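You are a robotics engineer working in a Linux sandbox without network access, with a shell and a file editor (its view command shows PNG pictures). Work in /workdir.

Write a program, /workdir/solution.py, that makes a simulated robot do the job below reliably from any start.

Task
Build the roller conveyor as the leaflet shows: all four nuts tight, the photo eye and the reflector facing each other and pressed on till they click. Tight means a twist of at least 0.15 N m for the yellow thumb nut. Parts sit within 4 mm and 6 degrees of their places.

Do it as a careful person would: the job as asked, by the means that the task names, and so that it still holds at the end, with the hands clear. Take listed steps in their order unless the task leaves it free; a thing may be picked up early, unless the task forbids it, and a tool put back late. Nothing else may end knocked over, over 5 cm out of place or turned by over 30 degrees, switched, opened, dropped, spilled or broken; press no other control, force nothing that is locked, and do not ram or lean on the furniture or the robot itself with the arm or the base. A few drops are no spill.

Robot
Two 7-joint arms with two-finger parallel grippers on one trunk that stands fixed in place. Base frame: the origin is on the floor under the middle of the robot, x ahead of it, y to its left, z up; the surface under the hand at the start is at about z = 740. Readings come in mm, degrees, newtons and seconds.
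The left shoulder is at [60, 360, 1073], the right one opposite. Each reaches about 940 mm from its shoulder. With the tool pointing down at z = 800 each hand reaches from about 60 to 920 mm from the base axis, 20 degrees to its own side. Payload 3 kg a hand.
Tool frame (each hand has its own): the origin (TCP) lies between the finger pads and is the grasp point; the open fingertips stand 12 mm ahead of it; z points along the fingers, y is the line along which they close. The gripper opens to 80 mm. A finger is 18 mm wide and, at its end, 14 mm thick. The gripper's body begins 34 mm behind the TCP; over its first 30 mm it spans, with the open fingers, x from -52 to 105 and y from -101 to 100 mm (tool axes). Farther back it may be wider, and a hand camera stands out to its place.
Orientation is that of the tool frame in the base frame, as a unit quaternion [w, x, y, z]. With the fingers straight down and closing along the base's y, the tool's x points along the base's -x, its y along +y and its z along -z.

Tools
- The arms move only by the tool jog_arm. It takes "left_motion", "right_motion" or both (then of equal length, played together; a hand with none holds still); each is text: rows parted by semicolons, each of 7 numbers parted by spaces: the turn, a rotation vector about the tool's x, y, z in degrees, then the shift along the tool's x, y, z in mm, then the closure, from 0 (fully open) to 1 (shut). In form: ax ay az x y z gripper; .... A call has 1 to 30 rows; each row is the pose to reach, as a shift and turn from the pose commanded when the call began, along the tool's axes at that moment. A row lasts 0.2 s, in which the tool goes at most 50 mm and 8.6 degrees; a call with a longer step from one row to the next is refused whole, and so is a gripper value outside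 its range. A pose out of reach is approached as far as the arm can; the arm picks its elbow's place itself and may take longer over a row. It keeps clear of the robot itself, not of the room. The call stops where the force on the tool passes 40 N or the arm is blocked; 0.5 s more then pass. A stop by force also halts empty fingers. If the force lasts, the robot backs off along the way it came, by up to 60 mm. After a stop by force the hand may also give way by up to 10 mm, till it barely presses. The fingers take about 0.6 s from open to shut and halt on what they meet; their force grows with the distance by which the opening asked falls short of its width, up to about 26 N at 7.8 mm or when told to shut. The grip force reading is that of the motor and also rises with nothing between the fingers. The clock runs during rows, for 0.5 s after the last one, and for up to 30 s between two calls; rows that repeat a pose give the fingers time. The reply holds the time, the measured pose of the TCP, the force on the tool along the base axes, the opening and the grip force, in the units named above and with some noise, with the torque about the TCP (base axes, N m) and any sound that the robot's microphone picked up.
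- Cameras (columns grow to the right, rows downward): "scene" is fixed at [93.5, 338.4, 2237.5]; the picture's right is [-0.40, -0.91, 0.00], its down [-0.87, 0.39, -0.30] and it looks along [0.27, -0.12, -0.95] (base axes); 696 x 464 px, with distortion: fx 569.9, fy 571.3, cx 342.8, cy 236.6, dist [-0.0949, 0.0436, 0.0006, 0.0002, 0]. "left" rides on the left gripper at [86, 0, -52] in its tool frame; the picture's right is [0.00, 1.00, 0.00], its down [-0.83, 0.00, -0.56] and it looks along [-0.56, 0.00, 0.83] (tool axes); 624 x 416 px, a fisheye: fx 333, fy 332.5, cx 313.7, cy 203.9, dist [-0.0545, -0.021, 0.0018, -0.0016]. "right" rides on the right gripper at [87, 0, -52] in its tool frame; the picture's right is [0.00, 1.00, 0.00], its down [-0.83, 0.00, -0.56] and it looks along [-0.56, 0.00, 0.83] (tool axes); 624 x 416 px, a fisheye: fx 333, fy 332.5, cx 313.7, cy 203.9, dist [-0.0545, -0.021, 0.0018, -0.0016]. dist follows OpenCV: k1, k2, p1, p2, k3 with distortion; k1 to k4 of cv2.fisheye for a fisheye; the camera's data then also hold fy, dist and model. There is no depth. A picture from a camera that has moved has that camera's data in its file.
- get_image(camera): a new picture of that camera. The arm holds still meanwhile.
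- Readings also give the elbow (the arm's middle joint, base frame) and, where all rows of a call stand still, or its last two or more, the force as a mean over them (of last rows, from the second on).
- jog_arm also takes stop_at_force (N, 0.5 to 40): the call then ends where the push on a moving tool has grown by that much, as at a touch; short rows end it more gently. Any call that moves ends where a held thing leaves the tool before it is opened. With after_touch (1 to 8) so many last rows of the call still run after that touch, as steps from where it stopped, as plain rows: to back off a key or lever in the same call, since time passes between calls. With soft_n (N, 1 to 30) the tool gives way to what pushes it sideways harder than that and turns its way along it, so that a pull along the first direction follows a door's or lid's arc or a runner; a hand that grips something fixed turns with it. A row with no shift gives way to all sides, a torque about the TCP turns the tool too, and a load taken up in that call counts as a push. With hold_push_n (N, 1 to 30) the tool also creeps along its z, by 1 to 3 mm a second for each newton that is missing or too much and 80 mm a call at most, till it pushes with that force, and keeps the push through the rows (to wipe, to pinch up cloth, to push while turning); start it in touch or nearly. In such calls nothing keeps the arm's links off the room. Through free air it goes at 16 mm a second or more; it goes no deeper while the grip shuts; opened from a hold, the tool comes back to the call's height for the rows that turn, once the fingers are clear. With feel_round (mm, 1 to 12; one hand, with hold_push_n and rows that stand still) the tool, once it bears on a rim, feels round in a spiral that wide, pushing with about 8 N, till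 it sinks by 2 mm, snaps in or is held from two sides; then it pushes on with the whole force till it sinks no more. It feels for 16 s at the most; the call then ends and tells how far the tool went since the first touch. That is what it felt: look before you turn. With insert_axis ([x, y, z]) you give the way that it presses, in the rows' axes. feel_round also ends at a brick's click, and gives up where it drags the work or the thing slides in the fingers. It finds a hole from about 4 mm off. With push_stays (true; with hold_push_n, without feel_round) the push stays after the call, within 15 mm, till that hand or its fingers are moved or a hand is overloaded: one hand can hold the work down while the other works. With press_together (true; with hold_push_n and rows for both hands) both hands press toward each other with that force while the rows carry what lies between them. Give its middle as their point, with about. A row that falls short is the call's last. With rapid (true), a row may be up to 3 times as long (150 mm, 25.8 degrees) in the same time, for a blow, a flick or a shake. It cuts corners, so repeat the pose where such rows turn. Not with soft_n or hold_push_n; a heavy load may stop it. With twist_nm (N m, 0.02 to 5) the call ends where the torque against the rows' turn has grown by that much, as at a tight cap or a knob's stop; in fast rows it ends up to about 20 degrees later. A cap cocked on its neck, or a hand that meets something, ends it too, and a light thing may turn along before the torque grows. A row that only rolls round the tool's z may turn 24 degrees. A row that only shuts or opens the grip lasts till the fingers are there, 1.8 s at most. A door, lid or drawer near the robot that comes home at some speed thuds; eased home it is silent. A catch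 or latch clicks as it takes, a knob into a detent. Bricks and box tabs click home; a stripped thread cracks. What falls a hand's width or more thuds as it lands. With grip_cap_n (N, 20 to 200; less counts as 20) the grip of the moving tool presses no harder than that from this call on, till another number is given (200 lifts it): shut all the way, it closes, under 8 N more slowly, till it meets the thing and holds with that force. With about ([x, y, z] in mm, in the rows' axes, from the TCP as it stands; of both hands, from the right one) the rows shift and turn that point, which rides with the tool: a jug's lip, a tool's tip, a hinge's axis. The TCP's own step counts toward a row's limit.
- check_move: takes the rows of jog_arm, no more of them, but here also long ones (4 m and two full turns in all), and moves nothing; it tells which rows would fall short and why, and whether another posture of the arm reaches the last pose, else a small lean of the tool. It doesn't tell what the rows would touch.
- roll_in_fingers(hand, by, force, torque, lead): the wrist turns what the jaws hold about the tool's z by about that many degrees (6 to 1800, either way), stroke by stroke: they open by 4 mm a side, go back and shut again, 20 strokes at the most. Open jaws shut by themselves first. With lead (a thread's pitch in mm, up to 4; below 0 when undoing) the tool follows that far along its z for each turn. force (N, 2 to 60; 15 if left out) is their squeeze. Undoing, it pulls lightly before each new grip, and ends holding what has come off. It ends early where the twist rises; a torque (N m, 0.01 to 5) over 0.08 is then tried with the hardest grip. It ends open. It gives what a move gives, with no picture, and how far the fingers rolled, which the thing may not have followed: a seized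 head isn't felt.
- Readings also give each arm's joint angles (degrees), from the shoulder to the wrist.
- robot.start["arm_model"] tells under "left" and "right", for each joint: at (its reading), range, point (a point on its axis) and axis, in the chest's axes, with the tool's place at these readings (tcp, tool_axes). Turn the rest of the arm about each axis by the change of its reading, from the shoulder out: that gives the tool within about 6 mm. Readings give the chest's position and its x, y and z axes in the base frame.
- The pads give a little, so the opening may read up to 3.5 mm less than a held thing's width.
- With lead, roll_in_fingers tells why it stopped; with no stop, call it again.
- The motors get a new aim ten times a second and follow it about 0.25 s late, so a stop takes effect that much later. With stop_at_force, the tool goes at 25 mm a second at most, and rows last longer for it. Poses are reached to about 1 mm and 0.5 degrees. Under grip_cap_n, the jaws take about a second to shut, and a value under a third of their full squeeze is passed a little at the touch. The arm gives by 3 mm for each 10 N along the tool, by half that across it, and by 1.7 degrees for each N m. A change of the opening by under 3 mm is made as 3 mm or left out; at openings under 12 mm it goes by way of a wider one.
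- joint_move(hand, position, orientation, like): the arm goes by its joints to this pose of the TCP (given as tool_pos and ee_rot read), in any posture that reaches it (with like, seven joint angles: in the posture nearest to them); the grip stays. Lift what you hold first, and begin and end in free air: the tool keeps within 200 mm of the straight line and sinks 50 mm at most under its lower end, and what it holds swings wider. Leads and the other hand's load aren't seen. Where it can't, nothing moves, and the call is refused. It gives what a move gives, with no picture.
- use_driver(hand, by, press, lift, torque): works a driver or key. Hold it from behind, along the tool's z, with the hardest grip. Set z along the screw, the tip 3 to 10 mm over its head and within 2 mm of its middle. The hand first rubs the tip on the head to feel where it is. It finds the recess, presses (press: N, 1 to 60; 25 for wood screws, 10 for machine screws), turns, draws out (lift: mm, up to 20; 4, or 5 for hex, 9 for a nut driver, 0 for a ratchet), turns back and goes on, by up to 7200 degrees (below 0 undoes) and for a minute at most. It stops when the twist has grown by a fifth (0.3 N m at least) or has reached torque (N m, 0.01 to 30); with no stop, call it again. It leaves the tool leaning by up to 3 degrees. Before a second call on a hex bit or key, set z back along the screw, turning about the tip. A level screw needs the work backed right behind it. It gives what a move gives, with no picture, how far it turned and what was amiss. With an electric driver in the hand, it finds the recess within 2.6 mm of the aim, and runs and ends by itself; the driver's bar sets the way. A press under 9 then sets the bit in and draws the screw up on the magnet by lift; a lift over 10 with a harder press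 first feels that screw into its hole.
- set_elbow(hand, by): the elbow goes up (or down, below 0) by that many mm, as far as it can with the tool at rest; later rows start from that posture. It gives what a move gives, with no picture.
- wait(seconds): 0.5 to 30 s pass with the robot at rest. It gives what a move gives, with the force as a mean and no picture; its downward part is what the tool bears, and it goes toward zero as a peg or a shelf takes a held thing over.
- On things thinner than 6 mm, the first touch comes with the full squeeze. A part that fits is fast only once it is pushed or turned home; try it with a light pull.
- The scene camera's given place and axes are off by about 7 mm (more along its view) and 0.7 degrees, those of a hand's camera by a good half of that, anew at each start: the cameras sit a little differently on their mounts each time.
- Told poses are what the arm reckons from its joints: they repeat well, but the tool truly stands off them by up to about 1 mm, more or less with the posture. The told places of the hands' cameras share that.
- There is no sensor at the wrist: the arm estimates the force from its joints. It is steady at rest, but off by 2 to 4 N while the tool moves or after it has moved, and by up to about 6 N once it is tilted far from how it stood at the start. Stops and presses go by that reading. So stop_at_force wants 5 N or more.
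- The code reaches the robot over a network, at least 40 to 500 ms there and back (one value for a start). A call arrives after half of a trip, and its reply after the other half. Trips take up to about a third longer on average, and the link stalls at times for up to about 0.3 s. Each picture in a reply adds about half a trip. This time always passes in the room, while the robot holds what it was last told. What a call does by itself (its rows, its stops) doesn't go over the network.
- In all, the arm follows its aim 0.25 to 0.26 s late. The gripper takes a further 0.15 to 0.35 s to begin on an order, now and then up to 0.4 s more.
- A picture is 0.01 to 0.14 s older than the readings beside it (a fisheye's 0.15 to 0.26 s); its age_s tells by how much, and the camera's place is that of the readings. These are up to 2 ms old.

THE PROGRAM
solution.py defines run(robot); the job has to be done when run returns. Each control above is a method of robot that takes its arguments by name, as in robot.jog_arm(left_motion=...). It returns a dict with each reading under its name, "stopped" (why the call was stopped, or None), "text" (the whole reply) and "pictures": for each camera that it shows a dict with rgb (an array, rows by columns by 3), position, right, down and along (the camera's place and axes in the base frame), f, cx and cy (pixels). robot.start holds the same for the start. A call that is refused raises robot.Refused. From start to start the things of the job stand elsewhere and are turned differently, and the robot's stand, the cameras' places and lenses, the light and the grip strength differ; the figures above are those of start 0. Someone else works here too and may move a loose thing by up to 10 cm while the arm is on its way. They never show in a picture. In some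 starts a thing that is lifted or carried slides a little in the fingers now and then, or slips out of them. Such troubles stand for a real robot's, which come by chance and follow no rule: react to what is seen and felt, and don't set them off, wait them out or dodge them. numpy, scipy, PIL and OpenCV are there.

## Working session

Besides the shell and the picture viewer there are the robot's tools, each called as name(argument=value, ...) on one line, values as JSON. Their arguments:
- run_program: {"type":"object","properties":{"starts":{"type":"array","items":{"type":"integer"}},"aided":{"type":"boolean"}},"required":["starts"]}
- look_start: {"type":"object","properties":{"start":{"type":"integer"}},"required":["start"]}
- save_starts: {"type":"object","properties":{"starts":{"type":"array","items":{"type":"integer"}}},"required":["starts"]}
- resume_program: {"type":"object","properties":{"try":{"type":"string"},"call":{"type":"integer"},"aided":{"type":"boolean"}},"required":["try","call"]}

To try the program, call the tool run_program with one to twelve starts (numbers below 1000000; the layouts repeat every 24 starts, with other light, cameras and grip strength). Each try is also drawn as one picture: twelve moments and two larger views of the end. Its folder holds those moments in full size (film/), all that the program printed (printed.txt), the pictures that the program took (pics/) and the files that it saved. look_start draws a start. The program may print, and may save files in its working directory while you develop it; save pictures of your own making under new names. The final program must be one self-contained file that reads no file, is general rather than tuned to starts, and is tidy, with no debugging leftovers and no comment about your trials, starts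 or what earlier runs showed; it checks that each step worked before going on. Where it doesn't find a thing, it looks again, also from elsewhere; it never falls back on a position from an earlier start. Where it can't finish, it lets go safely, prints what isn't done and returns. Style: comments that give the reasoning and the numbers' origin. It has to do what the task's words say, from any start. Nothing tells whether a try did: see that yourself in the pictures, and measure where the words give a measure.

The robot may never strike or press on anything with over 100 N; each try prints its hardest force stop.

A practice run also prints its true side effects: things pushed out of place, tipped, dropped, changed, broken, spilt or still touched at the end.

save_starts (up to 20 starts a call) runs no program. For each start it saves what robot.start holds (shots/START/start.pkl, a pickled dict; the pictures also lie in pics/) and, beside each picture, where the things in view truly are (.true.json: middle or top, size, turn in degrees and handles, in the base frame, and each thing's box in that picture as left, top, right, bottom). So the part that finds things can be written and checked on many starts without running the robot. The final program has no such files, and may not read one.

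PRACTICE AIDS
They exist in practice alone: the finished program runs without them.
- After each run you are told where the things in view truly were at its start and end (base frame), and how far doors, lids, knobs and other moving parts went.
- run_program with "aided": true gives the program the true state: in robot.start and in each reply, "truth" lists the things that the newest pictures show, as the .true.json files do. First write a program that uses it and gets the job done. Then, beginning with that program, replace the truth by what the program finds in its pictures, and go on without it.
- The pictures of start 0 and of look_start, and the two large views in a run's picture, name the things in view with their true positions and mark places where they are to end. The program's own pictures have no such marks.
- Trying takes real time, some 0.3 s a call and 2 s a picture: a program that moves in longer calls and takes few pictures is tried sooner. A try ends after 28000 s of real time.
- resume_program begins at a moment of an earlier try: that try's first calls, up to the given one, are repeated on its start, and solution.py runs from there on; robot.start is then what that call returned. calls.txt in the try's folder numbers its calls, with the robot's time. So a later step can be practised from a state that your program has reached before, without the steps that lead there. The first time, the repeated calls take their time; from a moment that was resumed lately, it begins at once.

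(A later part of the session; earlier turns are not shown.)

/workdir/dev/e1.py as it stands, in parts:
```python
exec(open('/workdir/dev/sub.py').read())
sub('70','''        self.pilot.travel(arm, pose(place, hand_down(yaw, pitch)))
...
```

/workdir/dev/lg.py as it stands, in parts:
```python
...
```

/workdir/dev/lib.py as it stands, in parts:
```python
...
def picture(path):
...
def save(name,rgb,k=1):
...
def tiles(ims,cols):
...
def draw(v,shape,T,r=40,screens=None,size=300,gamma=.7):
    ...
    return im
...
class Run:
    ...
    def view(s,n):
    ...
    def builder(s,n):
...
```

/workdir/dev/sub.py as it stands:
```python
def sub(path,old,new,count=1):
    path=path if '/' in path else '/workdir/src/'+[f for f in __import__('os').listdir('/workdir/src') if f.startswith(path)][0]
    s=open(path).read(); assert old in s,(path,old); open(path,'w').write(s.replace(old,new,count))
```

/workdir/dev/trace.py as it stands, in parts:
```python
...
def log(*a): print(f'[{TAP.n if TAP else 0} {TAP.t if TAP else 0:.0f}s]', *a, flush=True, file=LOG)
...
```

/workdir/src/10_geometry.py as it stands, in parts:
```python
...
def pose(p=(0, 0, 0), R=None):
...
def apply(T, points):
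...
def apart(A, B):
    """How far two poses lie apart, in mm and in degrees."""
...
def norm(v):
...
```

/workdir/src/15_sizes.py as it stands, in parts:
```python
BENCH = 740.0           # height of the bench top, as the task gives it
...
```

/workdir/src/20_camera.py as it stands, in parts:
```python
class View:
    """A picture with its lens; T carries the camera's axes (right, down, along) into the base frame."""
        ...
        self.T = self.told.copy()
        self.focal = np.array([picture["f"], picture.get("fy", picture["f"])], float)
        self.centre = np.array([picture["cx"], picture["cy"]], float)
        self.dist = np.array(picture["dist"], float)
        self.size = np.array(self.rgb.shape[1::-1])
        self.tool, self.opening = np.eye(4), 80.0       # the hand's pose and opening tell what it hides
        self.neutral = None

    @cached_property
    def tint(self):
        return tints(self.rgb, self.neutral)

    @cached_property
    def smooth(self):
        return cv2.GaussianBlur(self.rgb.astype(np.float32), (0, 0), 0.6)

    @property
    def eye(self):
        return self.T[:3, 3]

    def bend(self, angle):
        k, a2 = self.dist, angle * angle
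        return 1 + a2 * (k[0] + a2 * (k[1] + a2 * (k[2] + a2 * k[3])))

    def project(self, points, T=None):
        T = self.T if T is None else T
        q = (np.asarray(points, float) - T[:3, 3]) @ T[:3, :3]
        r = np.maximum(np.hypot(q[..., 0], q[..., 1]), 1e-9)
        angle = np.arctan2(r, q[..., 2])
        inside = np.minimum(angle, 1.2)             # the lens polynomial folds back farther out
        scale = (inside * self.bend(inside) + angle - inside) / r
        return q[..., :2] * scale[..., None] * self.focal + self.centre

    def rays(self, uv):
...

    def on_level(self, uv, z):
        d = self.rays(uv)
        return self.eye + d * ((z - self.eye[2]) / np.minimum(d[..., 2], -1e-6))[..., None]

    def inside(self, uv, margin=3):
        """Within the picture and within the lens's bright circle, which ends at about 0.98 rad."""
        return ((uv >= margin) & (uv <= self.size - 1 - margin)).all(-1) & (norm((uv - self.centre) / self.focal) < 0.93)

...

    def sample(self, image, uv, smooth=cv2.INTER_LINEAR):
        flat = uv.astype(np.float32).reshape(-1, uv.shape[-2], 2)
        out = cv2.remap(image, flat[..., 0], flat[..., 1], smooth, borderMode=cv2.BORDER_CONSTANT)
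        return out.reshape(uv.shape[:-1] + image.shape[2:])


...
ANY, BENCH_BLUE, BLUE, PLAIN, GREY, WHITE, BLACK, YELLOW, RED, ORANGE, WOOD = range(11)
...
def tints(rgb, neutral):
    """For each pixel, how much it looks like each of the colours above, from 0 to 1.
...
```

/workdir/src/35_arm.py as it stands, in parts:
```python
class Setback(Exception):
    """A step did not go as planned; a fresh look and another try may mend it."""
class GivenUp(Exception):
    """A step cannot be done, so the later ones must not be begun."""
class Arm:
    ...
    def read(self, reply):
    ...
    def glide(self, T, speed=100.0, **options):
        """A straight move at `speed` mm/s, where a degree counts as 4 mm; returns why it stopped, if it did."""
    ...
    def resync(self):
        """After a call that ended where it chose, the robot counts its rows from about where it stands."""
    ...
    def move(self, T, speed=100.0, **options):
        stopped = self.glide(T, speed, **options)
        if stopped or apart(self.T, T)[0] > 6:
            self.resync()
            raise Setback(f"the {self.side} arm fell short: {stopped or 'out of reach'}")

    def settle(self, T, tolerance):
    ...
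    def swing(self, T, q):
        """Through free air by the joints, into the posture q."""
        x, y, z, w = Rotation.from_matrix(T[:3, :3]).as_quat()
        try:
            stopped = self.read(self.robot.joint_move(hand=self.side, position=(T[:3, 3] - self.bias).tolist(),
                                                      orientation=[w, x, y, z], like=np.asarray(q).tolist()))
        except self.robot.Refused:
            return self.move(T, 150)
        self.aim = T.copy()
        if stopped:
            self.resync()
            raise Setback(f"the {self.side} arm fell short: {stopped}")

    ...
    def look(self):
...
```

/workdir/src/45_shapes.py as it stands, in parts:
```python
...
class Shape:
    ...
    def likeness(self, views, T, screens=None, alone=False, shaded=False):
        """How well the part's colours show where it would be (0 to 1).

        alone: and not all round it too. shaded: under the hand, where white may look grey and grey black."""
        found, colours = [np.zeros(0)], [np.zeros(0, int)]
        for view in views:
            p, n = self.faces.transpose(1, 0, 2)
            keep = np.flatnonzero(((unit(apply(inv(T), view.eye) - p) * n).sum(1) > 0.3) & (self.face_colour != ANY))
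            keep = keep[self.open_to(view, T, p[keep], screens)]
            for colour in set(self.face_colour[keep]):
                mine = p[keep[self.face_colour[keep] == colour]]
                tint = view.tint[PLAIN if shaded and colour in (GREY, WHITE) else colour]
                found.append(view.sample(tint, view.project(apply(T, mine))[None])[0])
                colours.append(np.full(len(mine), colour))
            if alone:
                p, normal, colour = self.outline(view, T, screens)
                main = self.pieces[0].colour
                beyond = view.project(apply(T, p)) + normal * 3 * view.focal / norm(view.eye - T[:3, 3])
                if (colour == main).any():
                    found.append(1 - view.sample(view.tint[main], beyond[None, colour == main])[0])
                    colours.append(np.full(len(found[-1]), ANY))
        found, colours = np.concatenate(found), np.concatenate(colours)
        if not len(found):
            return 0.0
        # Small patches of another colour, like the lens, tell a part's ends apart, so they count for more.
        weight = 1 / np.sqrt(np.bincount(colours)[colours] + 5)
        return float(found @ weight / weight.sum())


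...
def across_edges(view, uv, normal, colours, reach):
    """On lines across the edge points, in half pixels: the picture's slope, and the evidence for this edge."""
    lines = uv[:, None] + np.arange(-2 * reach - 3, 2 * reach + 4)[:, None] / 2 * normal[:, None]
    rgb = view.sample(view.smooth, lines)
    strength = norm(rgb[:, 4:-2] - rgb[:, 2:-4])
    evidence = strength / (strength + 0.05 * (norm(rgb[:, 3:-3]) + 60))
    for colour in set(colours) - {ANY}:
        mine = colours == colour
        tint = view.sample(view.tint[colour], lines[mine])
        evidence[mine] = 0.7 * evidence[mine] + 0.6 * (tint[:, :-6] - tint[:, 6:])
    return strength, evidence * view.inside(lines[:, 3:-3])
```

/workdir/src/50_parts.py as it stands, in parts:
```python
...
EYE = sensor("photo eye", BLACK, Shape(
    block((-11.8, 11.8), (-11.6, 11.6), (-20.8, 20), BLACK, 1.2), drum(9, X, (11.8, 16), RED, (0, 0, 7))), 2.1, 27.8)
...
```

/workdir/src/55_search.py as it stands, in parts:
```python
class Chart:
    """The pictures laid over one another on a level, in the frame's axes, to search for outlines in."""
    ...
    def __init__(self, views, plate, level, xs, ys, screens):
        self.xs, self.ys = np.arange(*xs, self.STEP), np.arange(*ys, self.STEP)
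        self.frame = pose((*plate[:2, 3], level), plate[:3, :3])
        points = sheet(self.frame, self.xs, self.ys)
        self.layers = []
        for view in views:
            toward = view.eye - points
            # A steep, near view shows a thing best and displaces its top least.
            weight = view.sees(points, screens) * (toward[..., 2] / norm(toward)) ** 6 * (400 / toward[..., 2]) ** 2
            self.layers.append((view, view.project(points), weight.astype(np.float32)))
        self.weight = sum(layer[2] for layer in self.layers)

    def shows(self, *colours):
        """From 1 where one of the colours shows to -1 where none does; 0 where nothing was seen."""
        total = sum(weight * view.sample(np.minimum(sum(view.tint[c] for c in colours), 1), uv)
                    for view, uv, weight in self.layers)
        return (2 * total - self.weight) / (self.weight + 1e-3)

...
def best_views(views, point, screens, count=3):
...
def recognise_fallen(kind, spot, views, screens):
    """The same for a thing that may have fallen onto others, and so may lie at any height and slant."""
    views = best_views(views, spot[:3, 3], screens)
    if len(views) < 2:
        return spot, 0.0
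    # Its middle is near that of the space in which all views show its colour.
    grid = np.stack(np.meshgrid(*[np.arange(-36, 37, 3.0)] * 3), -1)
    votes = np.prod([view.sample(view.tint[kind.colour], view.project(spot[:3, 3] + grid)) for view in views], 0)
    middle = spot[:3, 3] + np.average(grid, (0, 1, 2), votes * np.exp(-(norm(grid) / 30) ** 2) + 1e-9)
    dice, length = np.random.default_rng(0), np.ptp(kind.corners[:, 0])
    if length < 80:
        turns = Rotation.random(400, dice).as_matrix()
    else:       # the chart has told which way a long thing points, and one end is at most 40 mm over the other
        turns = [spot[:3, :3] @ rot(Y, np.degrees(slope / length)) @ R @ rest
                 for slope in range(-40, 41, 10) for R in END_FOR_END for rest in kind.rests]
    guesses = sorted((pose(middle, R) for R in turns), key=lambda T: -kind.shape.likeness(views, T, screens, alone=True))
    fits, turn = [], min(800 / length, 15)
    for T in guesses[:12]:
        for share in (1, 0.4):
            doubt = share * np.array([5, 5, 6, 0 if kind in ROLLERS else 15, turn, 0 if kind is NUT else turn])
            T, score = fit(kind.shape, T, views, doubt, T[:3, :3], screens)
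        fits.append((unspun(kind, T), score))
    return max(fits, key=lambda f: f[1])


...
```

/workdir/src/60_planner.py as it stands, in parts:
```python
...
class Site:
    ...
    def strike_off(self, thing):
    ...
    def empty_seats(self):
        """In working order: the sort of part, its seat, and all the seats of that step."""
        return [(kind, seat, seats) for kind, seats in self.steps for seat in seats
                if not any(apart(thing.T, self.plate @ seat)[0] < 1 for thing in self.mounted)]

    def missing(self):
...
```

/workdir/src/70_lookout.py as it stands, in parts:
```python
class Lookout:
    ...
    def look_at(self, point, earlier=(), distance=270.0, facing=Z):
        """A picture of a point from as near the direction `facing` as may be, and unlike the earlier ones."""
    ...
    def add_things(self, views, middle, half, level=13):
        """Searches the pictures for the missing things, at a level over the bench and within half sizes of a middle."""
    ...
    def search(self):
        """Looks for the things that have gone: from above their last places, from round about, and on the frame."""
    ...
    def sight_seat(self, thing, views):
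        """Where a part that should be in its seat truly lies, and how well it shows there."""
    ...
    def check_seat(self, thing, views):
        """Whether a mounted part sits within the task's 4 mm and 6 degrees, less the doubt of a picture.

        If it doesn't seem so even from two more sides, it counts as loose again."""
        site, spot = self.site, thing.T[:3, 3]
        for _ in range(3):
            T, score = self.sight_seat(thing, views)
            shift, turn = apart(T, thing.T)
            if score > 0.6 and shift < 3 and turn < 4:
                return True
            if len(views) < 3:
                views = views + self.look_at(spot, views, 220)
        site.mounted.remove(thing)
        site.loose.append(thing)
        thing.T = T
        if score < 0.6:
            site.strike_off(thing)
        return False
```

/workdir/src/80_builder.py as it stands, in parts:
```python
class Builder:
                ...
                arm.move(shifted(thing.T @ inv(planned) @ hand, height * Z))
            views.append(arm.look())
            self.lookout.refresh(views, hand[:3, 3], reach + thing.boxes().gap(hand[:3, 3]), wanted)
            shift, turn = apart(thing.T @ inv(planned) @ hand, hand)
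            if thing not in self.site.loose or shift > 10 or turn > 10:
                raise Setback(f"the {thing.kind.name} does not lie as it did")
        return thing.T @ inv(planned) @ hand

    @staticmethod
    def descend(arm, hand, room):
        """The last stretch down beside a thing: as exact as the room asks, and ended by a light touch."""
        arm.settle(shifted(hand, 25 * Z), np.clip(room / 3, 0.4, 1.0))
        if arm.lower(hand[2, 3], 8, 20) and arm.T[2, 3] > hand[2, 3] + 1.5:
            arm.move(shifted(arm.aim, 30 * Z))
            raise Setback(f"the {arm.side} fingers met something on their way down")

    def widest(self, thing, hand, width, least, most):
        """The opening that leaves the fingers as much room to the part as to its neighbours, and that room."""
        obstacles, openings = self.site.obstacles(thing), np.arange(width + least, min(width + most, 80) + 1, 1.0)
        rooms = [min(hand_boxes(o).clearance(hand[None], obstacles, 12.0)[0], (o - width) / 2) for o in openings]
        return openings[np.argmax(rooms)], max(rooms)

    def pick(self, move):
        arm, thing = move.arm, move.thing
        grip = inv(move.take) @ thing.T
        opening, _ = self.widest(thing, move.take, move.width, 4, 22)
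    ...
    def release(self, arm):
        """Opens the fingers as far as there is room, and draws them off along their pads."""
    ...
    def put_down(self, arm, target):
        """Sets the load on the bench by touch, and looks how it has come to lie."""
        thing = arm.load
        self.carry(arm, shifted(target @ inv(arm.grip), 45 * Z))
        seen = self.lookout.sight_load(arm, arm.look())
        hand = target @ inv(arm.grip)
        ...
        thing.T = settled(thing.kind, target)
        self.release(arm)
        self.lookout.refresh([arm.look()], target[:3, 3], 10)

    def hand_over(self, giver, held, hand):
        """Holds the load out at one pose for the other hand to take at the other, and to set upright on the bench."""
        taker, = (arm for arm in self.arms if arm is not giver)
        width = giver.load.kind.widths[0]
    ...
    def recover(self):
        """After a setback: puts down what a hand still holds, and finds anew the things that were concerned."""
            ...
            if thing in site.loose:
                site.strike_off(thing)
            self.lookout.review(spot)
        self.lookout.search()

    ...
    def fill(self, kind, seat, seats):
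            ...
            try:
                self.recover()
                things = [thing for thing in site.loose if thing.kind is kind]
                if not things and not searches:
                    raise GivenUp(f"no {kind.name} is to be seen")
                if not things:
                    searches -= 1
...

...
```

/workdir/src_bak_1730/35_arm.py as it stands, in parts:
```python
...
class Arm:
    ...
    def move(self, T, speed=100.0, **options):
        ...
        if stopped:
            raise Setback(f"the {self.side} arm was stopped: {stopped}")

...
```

```bash
cd /workdir; cat > dev/q.py <<'E'
exec(open('dev/lib.py').read())
import resource,faulthandler; faulthandler.enable(); faulthandler.dump_traceback_later(120,exit=True)
R=Run('035_start108'); print(sorted(R.meta)[-22:], [s['n'] for s in R.snaps])
B=R.builder(113); site=B.site
V=[R.view(n) for n in R.meta if 56<n<=113]; later=[R.view(n) for n in R.meta if n>113]
B.lookout.look_at=lambda *a,**k: [later.pop(0)] if later else []
idf=B.lookout.identify
def ident(kind,spot,*a):
    t=time.time(); T,s=idf(kind,spot,*a); print(kind.name,spot[:3,3],'%.2f'%s,'%.1fs'%(time.time()-t),resource.getrusage(0).ru_maxrss//1000,len(later),flush=True); return T,s
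B.lookout.identify=ident
T,half=site.bench
B.lookout.add_things(V,T[:3,3],half)
E
OMP_NUM_THREADS=1 python dev/q.py 2>&1 | tail -32; free -m; dmesg 2>/dev/null | tail -5; ls -la runs/035_start108 | head -20; df -h /workdir | tail -1
```

```text
[53, 56, 59, 64, 67, 70, 77, 80, 83, 86, 89, 92, 98, 101, 104, 107, 110, 113, 118, 122, 125, 128] [113]
guide rail [377.93 -41.31 753.  ] 0.89 0.2s 419 4
guide rail [423.95 -31.4  753.  ] 0.80 0.2s 422 4
end stop [ 431.33 -347.42  753.  ] 0.96 0.3s 431 4
reflector [ 547.5  -263.64  753.  ] 0.81 1.0s 437 4
thumb nut [336.69 352.77 753.  ] 0.87 0.1s 440 4
thumb nut [374.29 142.7  753.  ] 0.94 0.2s 440 4
thumb nut [321.89 -61.2  753.  ] 0.95 0.1s 440 4
thumb nut [314.39 194.81 753.  ] 0.93 0.2s 440 4
blue roller [674.86 436.11 753.  ] 0.80 0.2s 446 4
blue roller [ 709.27 -379.96  753.  ] 0.80 0.2s 446 4
grey roller [448.87 442.55 753.  ] 0.63 0.1s 455 4
grey roller [448.28 442.25 747.89] 0.78 0.2s 472 2
grey roller [ 469.1  -467.49  753.  ] 0.74 0.3s 472 2
grey roller [394.49 246.66 753.  ] 0.70 0.3s 472 2
grey roller [394.81 247.11 750.79] 0.76 0.2s 474 0
grey roller [ 747.06 -490.03  753.  ] 0.74 0.2s 474 0
grey roller [ 751.39 -320.04  753.  ] 0.82 0.1s 474 0
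grey roller [444.04  14.56 753.  ] 0.75 0.2s 474 0
photo eye [ 429.53 -247.41  753.  ] 0.75 0.7s 474 0
tray [596.53 270.26 753.  ] 0.93 0.1s 474 0
tray [ 677.32 -353.89  753.  ] 0.93 0.1s 474 0
               total        used        free      shared  buff/cache   available
Mem:            3984         375        3373          13         477        3609
Swap:              0           0           0
total 1804
drwxr-xr-x   4 agent agent    4096 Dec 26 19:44 .
drwxr-xr-x 115 agent agent    4096 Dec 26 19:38 ..
-rw-r--r--   1 agent agent    2505 Jan  1  1970 calls.txt
drwxr-xr-x   2 agent agent    4096 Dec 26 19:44 film
-rw-r--r--   1 agent agent 1453719 Jan  1  1970 film.png
-rw-r--r--   1 agent agent    1060 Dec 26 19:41 log.txt
drwxr-xr-x   2 agent agent    4096 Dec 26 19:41 pics
-rw-r--r--   1 agent agent       0 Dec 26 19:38 printed.txt
-rw-r--r--   1 agent agent  204863 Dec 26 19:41 replies.pkl
-rw-r--r--   1 agent agent    7181 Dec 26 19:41 snaps.pkl
-rw-r--r--   1 agent agent  122558 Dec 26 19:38 solution.py
-rw-r--r--   1 agent agent   21168 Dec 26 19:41 views.pkl
/dev/vda        252G  7.3G   74G   9% /
```

```bash
cd /workdir; cat > dev/calls.py <<'E'
exec(open('dev/lib.py').read())
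R=Run(sys.argv[1]); side=sys.argv[4] if len(sys.argv)>4 else 'right'
for n in range(int(sys.argv[2]),int(sys.argv[3])+1):
    name,a,o=R.replies[n]
    print(n,name,{k:(v[-52:] if isinstance(v,str) else np.round(v,1) if isinstance(v,list) else v) for k,v in a.items() if k not in ('orientation',)})
    if isinstance(o,dict) and side+'_tool_pos' in o: print('     ',o[side+'_tool_pos'],o[side+'_ft_force'],o[side+'_width'],o[side+'_joint angles'],o['stopped'], [l for l in o['text'].split('\n') if not re.match('(left|right|t:|chest)',l)])
E
OMP_NUM_THREADS=1 python dev/calls.py 035_start111 706 715 | cut -c1-420
```

```text
706 jog_arm {'right_motion': '1.000; 0.000 0.061 -0.009 31.642 -0.059 31.818 1.000', 'stop_at_force': 12}
      [749.8, -42.1, 864.0] [-2.1, 1.0, 1.3] 13.3 [13.3, 48.8, 6.3, 82.1, 54.3, 48.7, -110.1] None []
707 jog_arm {'right_motion': '-0.085 -0.089 -0.005 -0.569 -0.225 -0.529 1.000'}
      [749.7, -42.2, 864.0] [-2.2, 1.1, 1.2] 13.3 [13.3, 48.8, 6.3, 82.1, 54.3, 48.7, -110.1] None []
708 jog_arm {'right_motion': '0.057 -0.035 0.005 0.747 -0.196 0.856 1.000'}
      [750.2, -42.0, 863.2] [-2.5, 0.5, 1.6] 13.3 [13.3, 49.0, 6.3, 81.8, 54.3, 48.7, -110.1] None []
709 jog_arm {'right_motion': ' 1.000; 0.000 0.000 0.000 13.905 -0.004 13.874 1.000', 'stop_at_force': 15}
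      [749.9, -41.8, 847.7] [-2.6, -2.8, -12.8] 13.3 [13.1, 50.6, 6.7, 81.3, 54.3, 47.9, -110.8] stopped in row 10 (right hand): the force on the tool changed by as much as was asked; the commanded pose now lies on the row's line, as far along as the tool got ['heard: snap', "stopped in row 10 (right hand): the force on the tool changed by as much as was asked; the commanded pose now lies on the row's line, as far al
710 jog_arm {'right_motion': '000 0.665; 0.000 0.000 0.000 0.000 0.000 0.000 0.665'}
      [749.9, -41.8, 847.7] [-1.8, -0.1, 1.7] 26.6 [13.1, 50.7, 6.8, 81.2, 54.2, 47.9, -110.8] None []
711 jog_arm {'right_motion': '0.665; 0.000 0.000 0.000 -10.618 0.000 -10.595 0.665'}
      [750.4, -41.3, 869.4] [-2.4, -0.7, -2.3] 26.6 [12.8, 48.4, 6.9, 82.2, 53.9, 48.6, -109.9] None []
712 jog_arm {'right_motion': '0.665; 0.000 0.000 0.000 -21.797 0.007 -21.749 0.665'}
      [750.2, -42.2, 899.0] [-1.3, 2.2, -0.1] 26.6 [12.7, 45.3, 6.7, 83.2, 52.9, 50.0, -107.8] None []
713 joint_move {'hand': 'right', 'position': array([574.3, -35.8, 905.5]), 'like': array([ 24.4,  27.1,   3.3, 105.5,  20.7,  59.4, -62.7])}
      [574.7, -35.8, 905.2] [-1.5, 0.6, -0.4] 26.6 [23.9, 27.2, 3.9, 105.3, 20.1, 59.4, -62.2] None []
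714 joint_move {'hand': 'right', 'position': array([ 441.1, -122.7,  928. ]), 'like': array([ 36. ,   8.8,  -0.1, 127.7, -11.4,  68.8, -17.5])}
      [441.1, -122.8, 927.9] [0.6, 2.1, 0.6] 26.6 [34.4, 8.8, 1.6, 127.8, -11.6, 68.5, -17.1] None []
715 jog_arm {'right_motion': '000 0.000; 0.000 0.000 0.000 0.000 0.000 0.000 0.000'}
      [441.0, -122.7, 927.9] [0.6, 2.2, 0.6] 79.5 [34.4, 8.8, 1.6, 127.7, -11.6, 68.6, -17.2] None []
```

```bash
cd /workdir; cat > dev/e.py <<'E'
exec(open('dev/sub.py').read())
sub('20','''    @cached_property
    def tint(self):
        return tints(self.rgb, self.neutral)
''','''    @cached_property
    def tint(self):
        return [np.rint(255 * image).astype(np.uint8) for image in tints(self.rgb, self.neutral)]     # as bytes, to save memory
''')
sub('20','''    def on_level(self, uv, z):
        d = self.rays(uv)
        return self.eye + d * ((z - self.eye[2]) / np.minimum(d[..., 2], -1e-6))[..., None]

''','')
sub('20','''    def sample(self, image, uv, smooth=cv2.INTER_LINEAR):
        flat = uv.astype(np.float32).reshape(-1, uv.shape[-2], 2)
        out = cv2.remap(image, flat[..., 0], flat[..., 1], smooth, borderMode=cv2.BORDER_CONSTANT)
        return out.reshape(uv.shape[:-1] + image.shape[2:])
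''','''    @staticmethod
    def sample(image, uv):
        flat = uv.astype(np.float32).reshape(-1, uv.shape[-2], 2)
        out = cv2.remap(image, flat[..., 0], flat[..., 1], cv2.INTER_LINEAR, borderMode=cv2.BORDER_CONSTANT)
        return out.reshape(uv.shape[:-1] + image.shape[2:])

    def shows(self, colour, uv):
        """How much the picture looks like the colour at each of these places, from 0 to 1."""
        return self.sample(self.tint[colour], uv) / np.float32(255)
''')
sub('45','''                tint = view.tint[PLAIN if shaded and colour in (GREY, WHITE) else colour]
                found.append(view.sample(tint, view.project(apply(T, mine))[None])[0])
''','''                sought = PLAIN if shaded and colour in (GREY, WHITE) else colour
                found.append(view.shows(sought, view.project(apply(T, mine))[None])[0])
''')
sub('45','view.sample(view.tint[main], beyond','view.shows(main, beyond')
sub('45','view.sample(view.tint[colour], lines[mine])','view.shows(colour, lines[mine])')
sub('55','''weight * view.sample(np.minimum(sum(view.tint[c] for c in colours), 1), uv)
                    for view''','''weight * np.minimum(sum(view.shows(c, uv) for c in colours), 1) for view''')
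sub('55','view.sample(view.tint[kind.colour], view.project','view.shows(kind.colour, view.project')
sub('55','(view, view.project(points), weight','(view, view.project(points).astype(np.float32), weight')
sub('35','''        stopped = self.glide(T, speed, **options)
        if stopped or apart(self.T, T)[0] > 6:
            self.resync()
            raise Setback(f"the {self.side} arm fell short: {stopped or 'out of reach'}")
''','''        # After a stop by force the robot may count from a pose some mm off its own, which one more go mends.
        for _ in range(2):
            stopped = self.glide(T, speed, **options)
            if stopped:
                raise Setback(f"the {self.side} arm was stopped: {stopped}")
            if apart(self.T, T)[0] < 6:
                return
            self.resync()
        raise Setback(f"the {self.side} arm does not get to its pose")
''')
sub('35','''raise Setback(f"the {self.side} arm fell short: {stopped}")''','''raise Setback(f"the {self.side} arm was stopped: {stopped}")''')
sub('80','''        self.release(arm)
        if not self.lookout.check_seat(thing, [arm.look()]):
            raise Setback(f"the {thing.kind.name} does not sit in its place")
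        if not tight:
            raise GivenUp("a nut does not get tight")
''','''        self.release(arm)
        if not tight:
            raise GivenUp("a nut does not get tight")
        self.lookout.check_seat(thing, [arm.look()])
''')
sub('80','''                self.recover()
                things = [''','''                self.recover()
                seated = site.occupant(seat)
                if seated:          # the setback came after the part was let go
                    return self.lookout.check_seat(seated, [])
                things = [''')
sub('70','''        """Whether a mounted part sits within the task's 4 mm and 6 degrees, less the doubt of a picture.

        If it doesn't seem so even from two more sides, it counts as loose again."""
        site, spot = self.site, thing.T[:3, 3]
        for _ in range(3):
            T, score = self.sight_seat(thing, views)
            shift, turn = apart(T, thing.T)
            if score > 0.6 and shift < 3 and turn < 4:
                return True
            if len(views) < 3:
                views = views + self.look_at(spot, views, 220)
''','''        """Makes sure that a mounted part sits within the task's 4 mm and 6 degrees, less the doubt of a picture.

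        If it doesn't seem so even from two more sides, it counts as loose again."""
        site = self.site
        for more in range(3):
            if more or not views:
                views = views + self.look_at(thing.T[:3, 3], views, 220)
            T, score = self.sight_seat(thing, views)
            shift, turn = apart(T, thing.T)
            if score > 0.6 and shift < 3 and turn < 4:
                return
''')
sub('70','''            site.strike_off(thing)
        return False''','''            site.strike_off(thing)
        raise Setback(f"the {thing.kind.name} does not sit in its place")''')
sub('60','''        return [(kind, seat, seats) for kind, seats in self.steps for seat in seats
                if not any(apart(thing.T, self.plate @ seat)[0] < 1 for thing in self.mounted)]
''','''        return [(kind, seat, seats) for kind, seats in self.steps for seat in seats if not self.occupant(seat)]

    def occupant(self, seat):
        return next((thing for thing in self.mounted if apart(thing.T, self.plate @ seat)[0] < 1), None)
''')
E
python dev/e.py; grep -n "rays\|on_level\|sample(" src/*.py | cut -c1-150; OMP_NUM_THREADS=1 python dev/q.py 2>&1 | tail -22
```

```text
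src/20_camera.py:41:    def rays(self, uv):
src/20_camera.py:62:    def sample(image, uv):
src/20_camera.py:69:        return self.sample(self.tint[colour], uv) / np.float32(255)
src/20_camera.py:90:    metal, ground = (np.median(np.vstack([v.sample(shades(v.rgb), v.project(points))[v.sees(points)] for v in views]), 0)
src/25_solids.py:11:    def arrays(self):
src/25_solids.py:18:        B, half = self.arrays
src/25_solids.py:35:        A, mine = self.arrays
src/25_solids.py:50:        rays = (points - eye).reshape(-1, 3)
src/25_solids.py:51:        directions, hidden = unit(rays), np.zeros(len(rays), bool)
src/25_solids.py:57:                start, step = -middle @ B[:3, :3], rays[toward] @ B[:3, :3] + 1e-9
src/40_plate.py:14:        return (np.minimum(darkness(view.sample(grey, uv), 9), 0.4) * view.inside(uv)).astype(np.float32)
src/40_plate.py:39:    middle = view.sample(grey, view.project(spots))
src/40_plate.py:40:    beside = [view.sample(grey, view.project(spots + plate[:3, :2] @ d)) for d in ((6, 0), (-6, 0), (0, 6), (0, -6))]
src/40_plate.py:72:        top = view.sample(grey, uv)
src/45_shapes.py:190:    rgb = view.sample(view.smooth, lines)
src/55_search.py:164:        drawn = np.stack(np.broadcast_arrays(0, 0.345 * y - 135.2, 0.345 * x + 46.7), -1)
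src/55_search.py:168:        return view.sample(image, view.project(points)) * view.sees(points)
[53, 56, 59, 64, 67, 70, 77, 80, 83, 86, 89, 92, 98, 101, 104, 107, 110, 113, 118, 122, 125, 128] [113]
guide rail [377.93 -41.31 753.  ] 0.89 0.2s 241 4
guide rail [423.95 -31.4  753.  ] 0.80 0.2s 244 4
end stop [ 431.33 -347.42  753.  ] 0.96 0.4s 253 4
reflector [ 547.5  -263.64  753.  ] 0.81 0.9s 259 4
thumb nut [336.69 352.77 753.  ] 0.87 0.1s 262 4
thumb nut [374.29 142.7  753.  ] 0.94 0.2s 262 4
thumb nut [321.89 -61.2  753.  ] 0.95 0.2s 262 4
thumb nut [314.39 194.81 753.  ] 0.93 0.2s 262 4
blue roller [674.86 436.11 753.  ] 0.80 0.1s 269 4
blue roller [ 709.27 -379.96  753.  ] 0.80 0.2s 269 4
grey roller [448.87 442.55 753.  ] 0.63 0.2s 278 4
grey roller [448.28 442.25 747.89] 0.78 0.2s 290 2
grey roller [ 469.1  -467.49  753.  ] 0.74 0.2s 290 2
grey roller [394.49 246.66 753.  ] 0.70 0.2s 290 2
grey roller [394.81 247.1  750.79] 0.76 0.2s 293 0
grey roller [ 747.06 -490.03  753.  ] 0.74 0.3s 293 0
grey roller [ 751.39 -320.04  753.  ] 0.82 0.1s 293 0
grey roller [444.04  14.56 753.  ] 0.76 0.2s 293 0
photo eye [ 429.53 -247.41  753.  ] 0.75 0.8s 293 0
tray [596.53 270.26 753.  ] 0.93 0.1s 293 0
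tray [ 677.32 -353.89  753.  ] 0.93 0.1s 293 0
```

```bash
cd /workdir; python - <<'E'
s=open('src/20_camera.py').read()
a=s.index('    def rays(self'); b=s.index('    def inside(')
s=s[:a]+s[b:]
s=s.replace('''    def bend(self, angle):
        k, a2 = self.dist, angle * angle
        return 1 + a2 * (k[0] + a2 * (k[1] + a2 * (k[2] + a2 * k[3])))

''','').replace("scale = (inside * self.bend(inside) + angle - inside) / r","scale = (angle + inside ** 3 * np.polyval(self.dist[::-1], inside ** 2)) / r")
open('src/20_camera.py','w').write(s)
E
OMP_NUM_THREADS=1 python dev/q.py 2>&1 | tail -3; for s in 110 111 112 113 114 116; do echo == $s; python dev/lg.py 035_start$s | cut -c1-140 | grep -B4 -A3 "RETRY" | grep -v "^--" | head -24; done
```

```text
photo eye [ 429.53 -247.41  753.  ] 0.75 1.0s 292 0
tray [596.53 270.26 753.  ] 0.93 0.1s 292 0
tray [ 677.32 -353.89  753.  ] 0.93 0.1s 292 0
== 110
283 insert True [0.3 -0.1 -0.5] F [0.3 0.2 2. ]
288 seat grey roller [0.2 -0.1 0. ] [0. 0.7 -0.1] 0.83
288 PICK right grey roller (397,-308,751) -> (615,167,802) lean 0 cost 1.3
297 gone grey roller (396,-308,751)
RETRY: the grey roller does not lie as it did
308 found grey roller (388,-368,751) 82 up [0. -0. 1.] 0.81
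308 missing {}
308 PICK left grey roller (706,285,751) -> (615,167,802) lean 0 cost 1.3
== 111
251 insert True [0.4 0.1 -0.2] F [-1.2 2.2 0. ] stop
256 seat grey roller [0.7 -0.3 0.4] [0. 0.7 0.1] 0.85
256 PICK left grey roller (774,498,751) -> (665,40,802) lean 0 cost 0.5
263 refit grey roller (668,448,751) [0.6 2.1 -0. ] 0.1
RETRY: the left arm fell short: the held thing left the tool
281 found grey roller (804,512,751) 109 up [-0. 0. 1.] 0.82
281 missing {}
281 PICK left grey roller (669,450,751) -> (665,40,802) lean 0 cost 0.5
705 frame not registered
705 load [0.2 0.1 0. ] [-0. -0.1 0. ]
709 ! jog_arm the force on the tool changed by as much as was askedheard: snap
709 insert True [-0.3 0.3 -0.9] F [-2.6 -2.8 -12.8] stop
RETRY: the right arm fell short: out of reach
768 missing {}
819 missing {}
871 missing {}
== 112
131 load [0.3 0.3 0.3] [-0. -0. 0.1]
134 insert True [0.9 -0. -0.8] F [-0.1 1.3 0.2]
139 seat blue roller [0.4 0.9 -1. ] [0. -0.3 -0.2] 0.91
139 PICK right blue roller (412,265,751) -> (615,-161,802) lean 15 cost 0.5
RETRY: the right arm fell short: the held thing left the tool
162 found blue roller (371,266,751) 91 up [0. 0. 1.] 0.80
162 missing {'photo eye': 1}
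162 PICK right blue roller (371,266,751) -> (615,-161,802) lean 15 cost 1.5
== 113
356 load [0.3 -0.4 0.4] [-0. -0.6 -0. ]
365 insert True [0.4 -0.2 -1.2] F [-1.1 -0.3 2.3]
370 seat guide rail [0.6 0.1 -0.6] [0.1 0.1 -0.1] 0.99
370 PICK left guide rail (492,153,748) -> (563,22,818) lean 0 cost 0.8
RETRY: the left arm fell short: the held thing left the tool
392 found guide rail (493,159,748) 90 up [0. 0. 1.] 0.97
392 missing {}
392 PICK left guide rail (493,159,748) -> (563,22,818) lean 0 cost 1.8
== 114
245 load [0.4 0.1 0.1] [-0. -0.2 0. ]
248 insert True [0. -0.5 -0.5] F [0.8 0.5 0.5]
253 seat grey roller [0.7 -0.5 0.4] [-0. 0.9 0.2] 0.87
253 PICK right grey roller (786,-310,757) -> (715,29,802) lean 17 cost 1.4
RETRY: the right arm fell short: the held thing left the tool
278 found grey roller (744,-258,751) 24 up [0. -0. 1.] 0.87
278 missing {}
278 PICK right grey roller (872,-476,751) -> (715,29,802) lean 0 cost 1.9
415 insert True [0.4 -0.1 0.1] F [0.2 -0.3 0.7] stop
420 seat grey roller [0.7 0.3 0.4] [-0. 0.5 -0.7] 0.84
420 PICK left guide rail (522,-75,748) -> (768,-28,818) lean 0 cost 0.4
430 gone guide rail (522,-74,748)
RETRY: the guide rail does not lie as it did
443 found guide rail (503,-34,748) 88 up [0. 0. 1.] 0.97
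443 missing {}
443 PICK right guide rail (503,-34,748) -> (768,-28,818) lean 0 cost 1.3
== 116
187 insert True [0.4 -0.2 -0.7] F [0.1 -1.2 3.1]
192 seat grey roller [0.3 0.2 0.1] [0. 0.6 0.1] 0.80
192 PICK left grey roller (779,326,751) -> (565,-124,802) lean 0 cost 0.5
208 ! jog_arm the held thing left the toolheard: thud
RETRY: the left arm fell short: the held thing left the tool
212 refit grey roller (583,243,759) [2. 1.8 0. ] 0.1
221 found grey roller (739,280,751) 135 up [-0. -0. 1.] 0.85
221 missing {}
699 put down at (385,-45,756)
708 load [-1.7 -0.2 2.7] [0. -2. -0.]
715 PICK right photo eye (385,-45,756) -> (385,-45,756) lean 0 cost 0.0
720 refit photo eye (385,-45,756) [1.5 -2.5 -0. ] 1.1
RETRY: the fingers closed to 27.7 mm and not on the photo eye
738 found photo eye (383,-47,752) 31 up [-0. -1. 0.] 0.84
738 missing {}
738 PICK right photo eye (383,-47,752) -> (480,-86,837) lean 45 cost 5.9
```

```bash
cd /workdir; python dev/lg.py 035_start116 640 780 | cut -c1-140; grep -h "photo eye" runs/035_start116/log.txt | head -2; grep -h "photo eye" runs/035_start112/log.txt | head -12
```

```text
640 put down at (385,-45,752)
649 load [0.5 0.2 1.5] [0. -1.8 0. ]
656 PICK right reflector (385,-45,752) -> (650,-86,837) lean 45 cost 3.6
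675 frame not registered
675 load [0.2 0.1 -0.1] [-0. -0. 0.]
683 ! jog_arm heard: snap
683 insert True [0.4 -1.3 -1.1] F [-2.4 -5. 24.7]
688 seat reflector [-0.4 -1.3 -0.7] [0.7 0. -0. ] 0.80
688 PICK right photo eye (354,-459,756) -> (385,-45,756) lean 15 cost 1.4
693 refit photo eye (354,-459,756) [-6.3 -2.2 0.1] 1.2
699 put down at (385,-45,756)
708 load [-1.7 -0.2 2.7] [0. -2. -0.]
715 PICK right photo eye (385,-45,756) -> (385,-45,756) lean 0 cost 0.0
720 refit photo eye (385,-45,756) [1.5 -2.5 -0. ] 1.1
RETRY: the fingers closed to 27.7 mm and not on the photo eye
738 found photo eye (383,-47,752) 31 up [-0. -1. 0.] 0.84
738 missing {}
738 PICK right photo eye (383,-47,752) -> (480,-86,837) lean 45 cost 5.9
758 frame not registered
758 load [0.3 0. 0.2] [-0. -0.1 0. ]
767 ! jog_arm it sank and bears again, or is held from two sidesheard: snap
767 felt [0.4 -1.6 -8.7] [0.7 -2.4 -1.6] heard: snap | it sank and bears again, or is held from two sides
767 insert True [0.6 -1.6 -1.1] F [0.7 -2.4 -1.6] stop
772 seat photo eye [-0.1 -0.6 -0.5] [-0.6 -0. -0.7] 0.88
The conveyor is built.
774 end
[112 160s]   found photo eye (351,-462,756) -97 up [-1.  0.  0.] 0.88 
[145 220s]   refit photo eye (351,-462,756) [ 2.6 -0.4 -0.1] 0.2
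[114 161s]   missing {'photo eye': 1} cpu 39
[162 232s]   missing {'photo eye': 1} cpu 47
[798 1956s]   missing {'photo eye': 1} cpu 107
[849 2056s]   found photo eye (382,-245,752) -24 up [-0. -1.  0.] 0.80 
[849 2056s] PICK right photo eye (382,-245,752) -> (530,-85,837) lean 45 cost 4.1 cpu 116
[876 2104s]   seat photo eye [-0.3  0.2 -1.4] [0.4 0.2 0.3] 0.93
```

```bash
cd /workdir; cat > dev/s1.py <<'E'
exec(open('dev/lib.py').read())
def replay(run,verbose=False):
    R=Run(run); n=R.snaps[0]['n']; B=R.builder(n); B=R.builder(n) ; site=B.site; site.loose=[]
    m=int(re.search(r'\[(\d+) \d+s\] bench',open(R.d+'/log.txt').read())[1])
    V=[R.view(k) for k in R.meta if m<k<=n]; B.lookout.look_at=lambda *a,**k: []
    idf=B.lookout.identify; rec=[]
    def ident(kind,spot,views,*a):
        T,s=idf(kind,spot,views,*a)
        if views: rec.append((kind,T,s))
        if verbose and views: print(kind.name,spot[:3,3],T[:3,3],T[2,:3],'%.2f'%s)
        return (T,s) if views else rec[-1][1:]
    B.lookout.identify=ident
    T,half=site.bench; B.lookout.add_things(V,T[:3,3],half); return B,V,rec
if len(sys.argv)>1:
    B,V,rec=replay(sys.argv[1],True)
    p=np.array(eval(sys.argv[2])); sc=B.site.frame+B.site.tall
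    T=[r[1] for r in rec if norm(r[1][:3,3]-p)<20]
    save('q.png',tiles([draw(v,EYE.shape if T else None,T[0] if T else pose(p),50) for v in best_views(V,p,sc,4)],4))
E
OMP_NUM_THREADS=1 python dev/s1.py 035_start112 384,-246,752 | tail -9; grep -c "missing {}" runs/03[0-5]*/log.txt | head -0; for f in runs/03[0145]*/log.txt; do grep -m1 "missing" $f | grep -v "missing {}" | sed "s|^|$f |"; done
```

```text
grey roller [726.78 427.32 753.  ] [726.77 425.6  750.81] [0. 0. 1.] 0.83
grey roller [ 481.11 -264.79  753.  ] [ 482.1  -263.45  750.73] [ 0. -0.  1.] 0.78
grey roller [636.87 241.28 753.  ] [640.77 240.42 758.84] [0. 0. 1.] 0.81
grey roller [632.89 197.28 753.  ] [637.21 196.62 758.83] [0. 0. 1.] 0.83
grey roller [ 697.13 -314.69  753.  ] [ 695.27 -314.43  758.85] [-0. -0.  1.] 0.86
photo eye [ 677.05 -132.7   753.  ] [ 676.37 -137.96  751.59] [-0.  1.  0.] 0.00
photo eye [575.01 -56.75 753.  ] [573.92 -56.67 755.98] [-1.  0.  0.] 0.00
tray [ 695.14 -338.69  753.  ] [ 692.83 -336.8   743.92] [0. 0. 1.] 0.89
tray [644.86 263.29 753.  ] [642.8  263.47 744.05] [0. 0. 1.] 0.87
runs/031_start64/log.txt [114 173s]   missing {'photo eye': 1} cpu 26
runs/035_start112/log.txt [114 161s]   missing {'photo eye': 1} cpu 39
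```

```bash
cd /workdir; cat > dev/q.py <<'E'
sys_argv=None
import sys; sys.argv=['x']
exec(open('dev/s1.py').read())
ims=[]
for run,p in (('035_start112',(384,-246,752)),('031_start64',(384,-246,752))):
    B,V,rec=replay(run); p=np.array(p,float); sc=B.site.frame+B.site.tall
    chart=Chart(V,B.site.plate,BENCH+13,(-300,-150),(-300,-100),sc)
    for v in best_views(V,p,sc,2):
        ims.append(draw(v,None,pose(p),50,size=200)); 
        w=View.__new__(View); vars(w).update(vars(v)); w.rgb=np.dstack([v.tint[BLACK]]*3); ims.append(draw(w,None,pose(p),50,size=200,gamma=1))
    ims.append(cv2.resize(np.dstack([(chart.shows(BLACK)+1)*127]*3).astype(np.uint8),(266,200)))
save('q.png',tiles(ims,5))
E
OMP_NUM_THREADS=1 python dev/q.py
```

```text
(no output)
```

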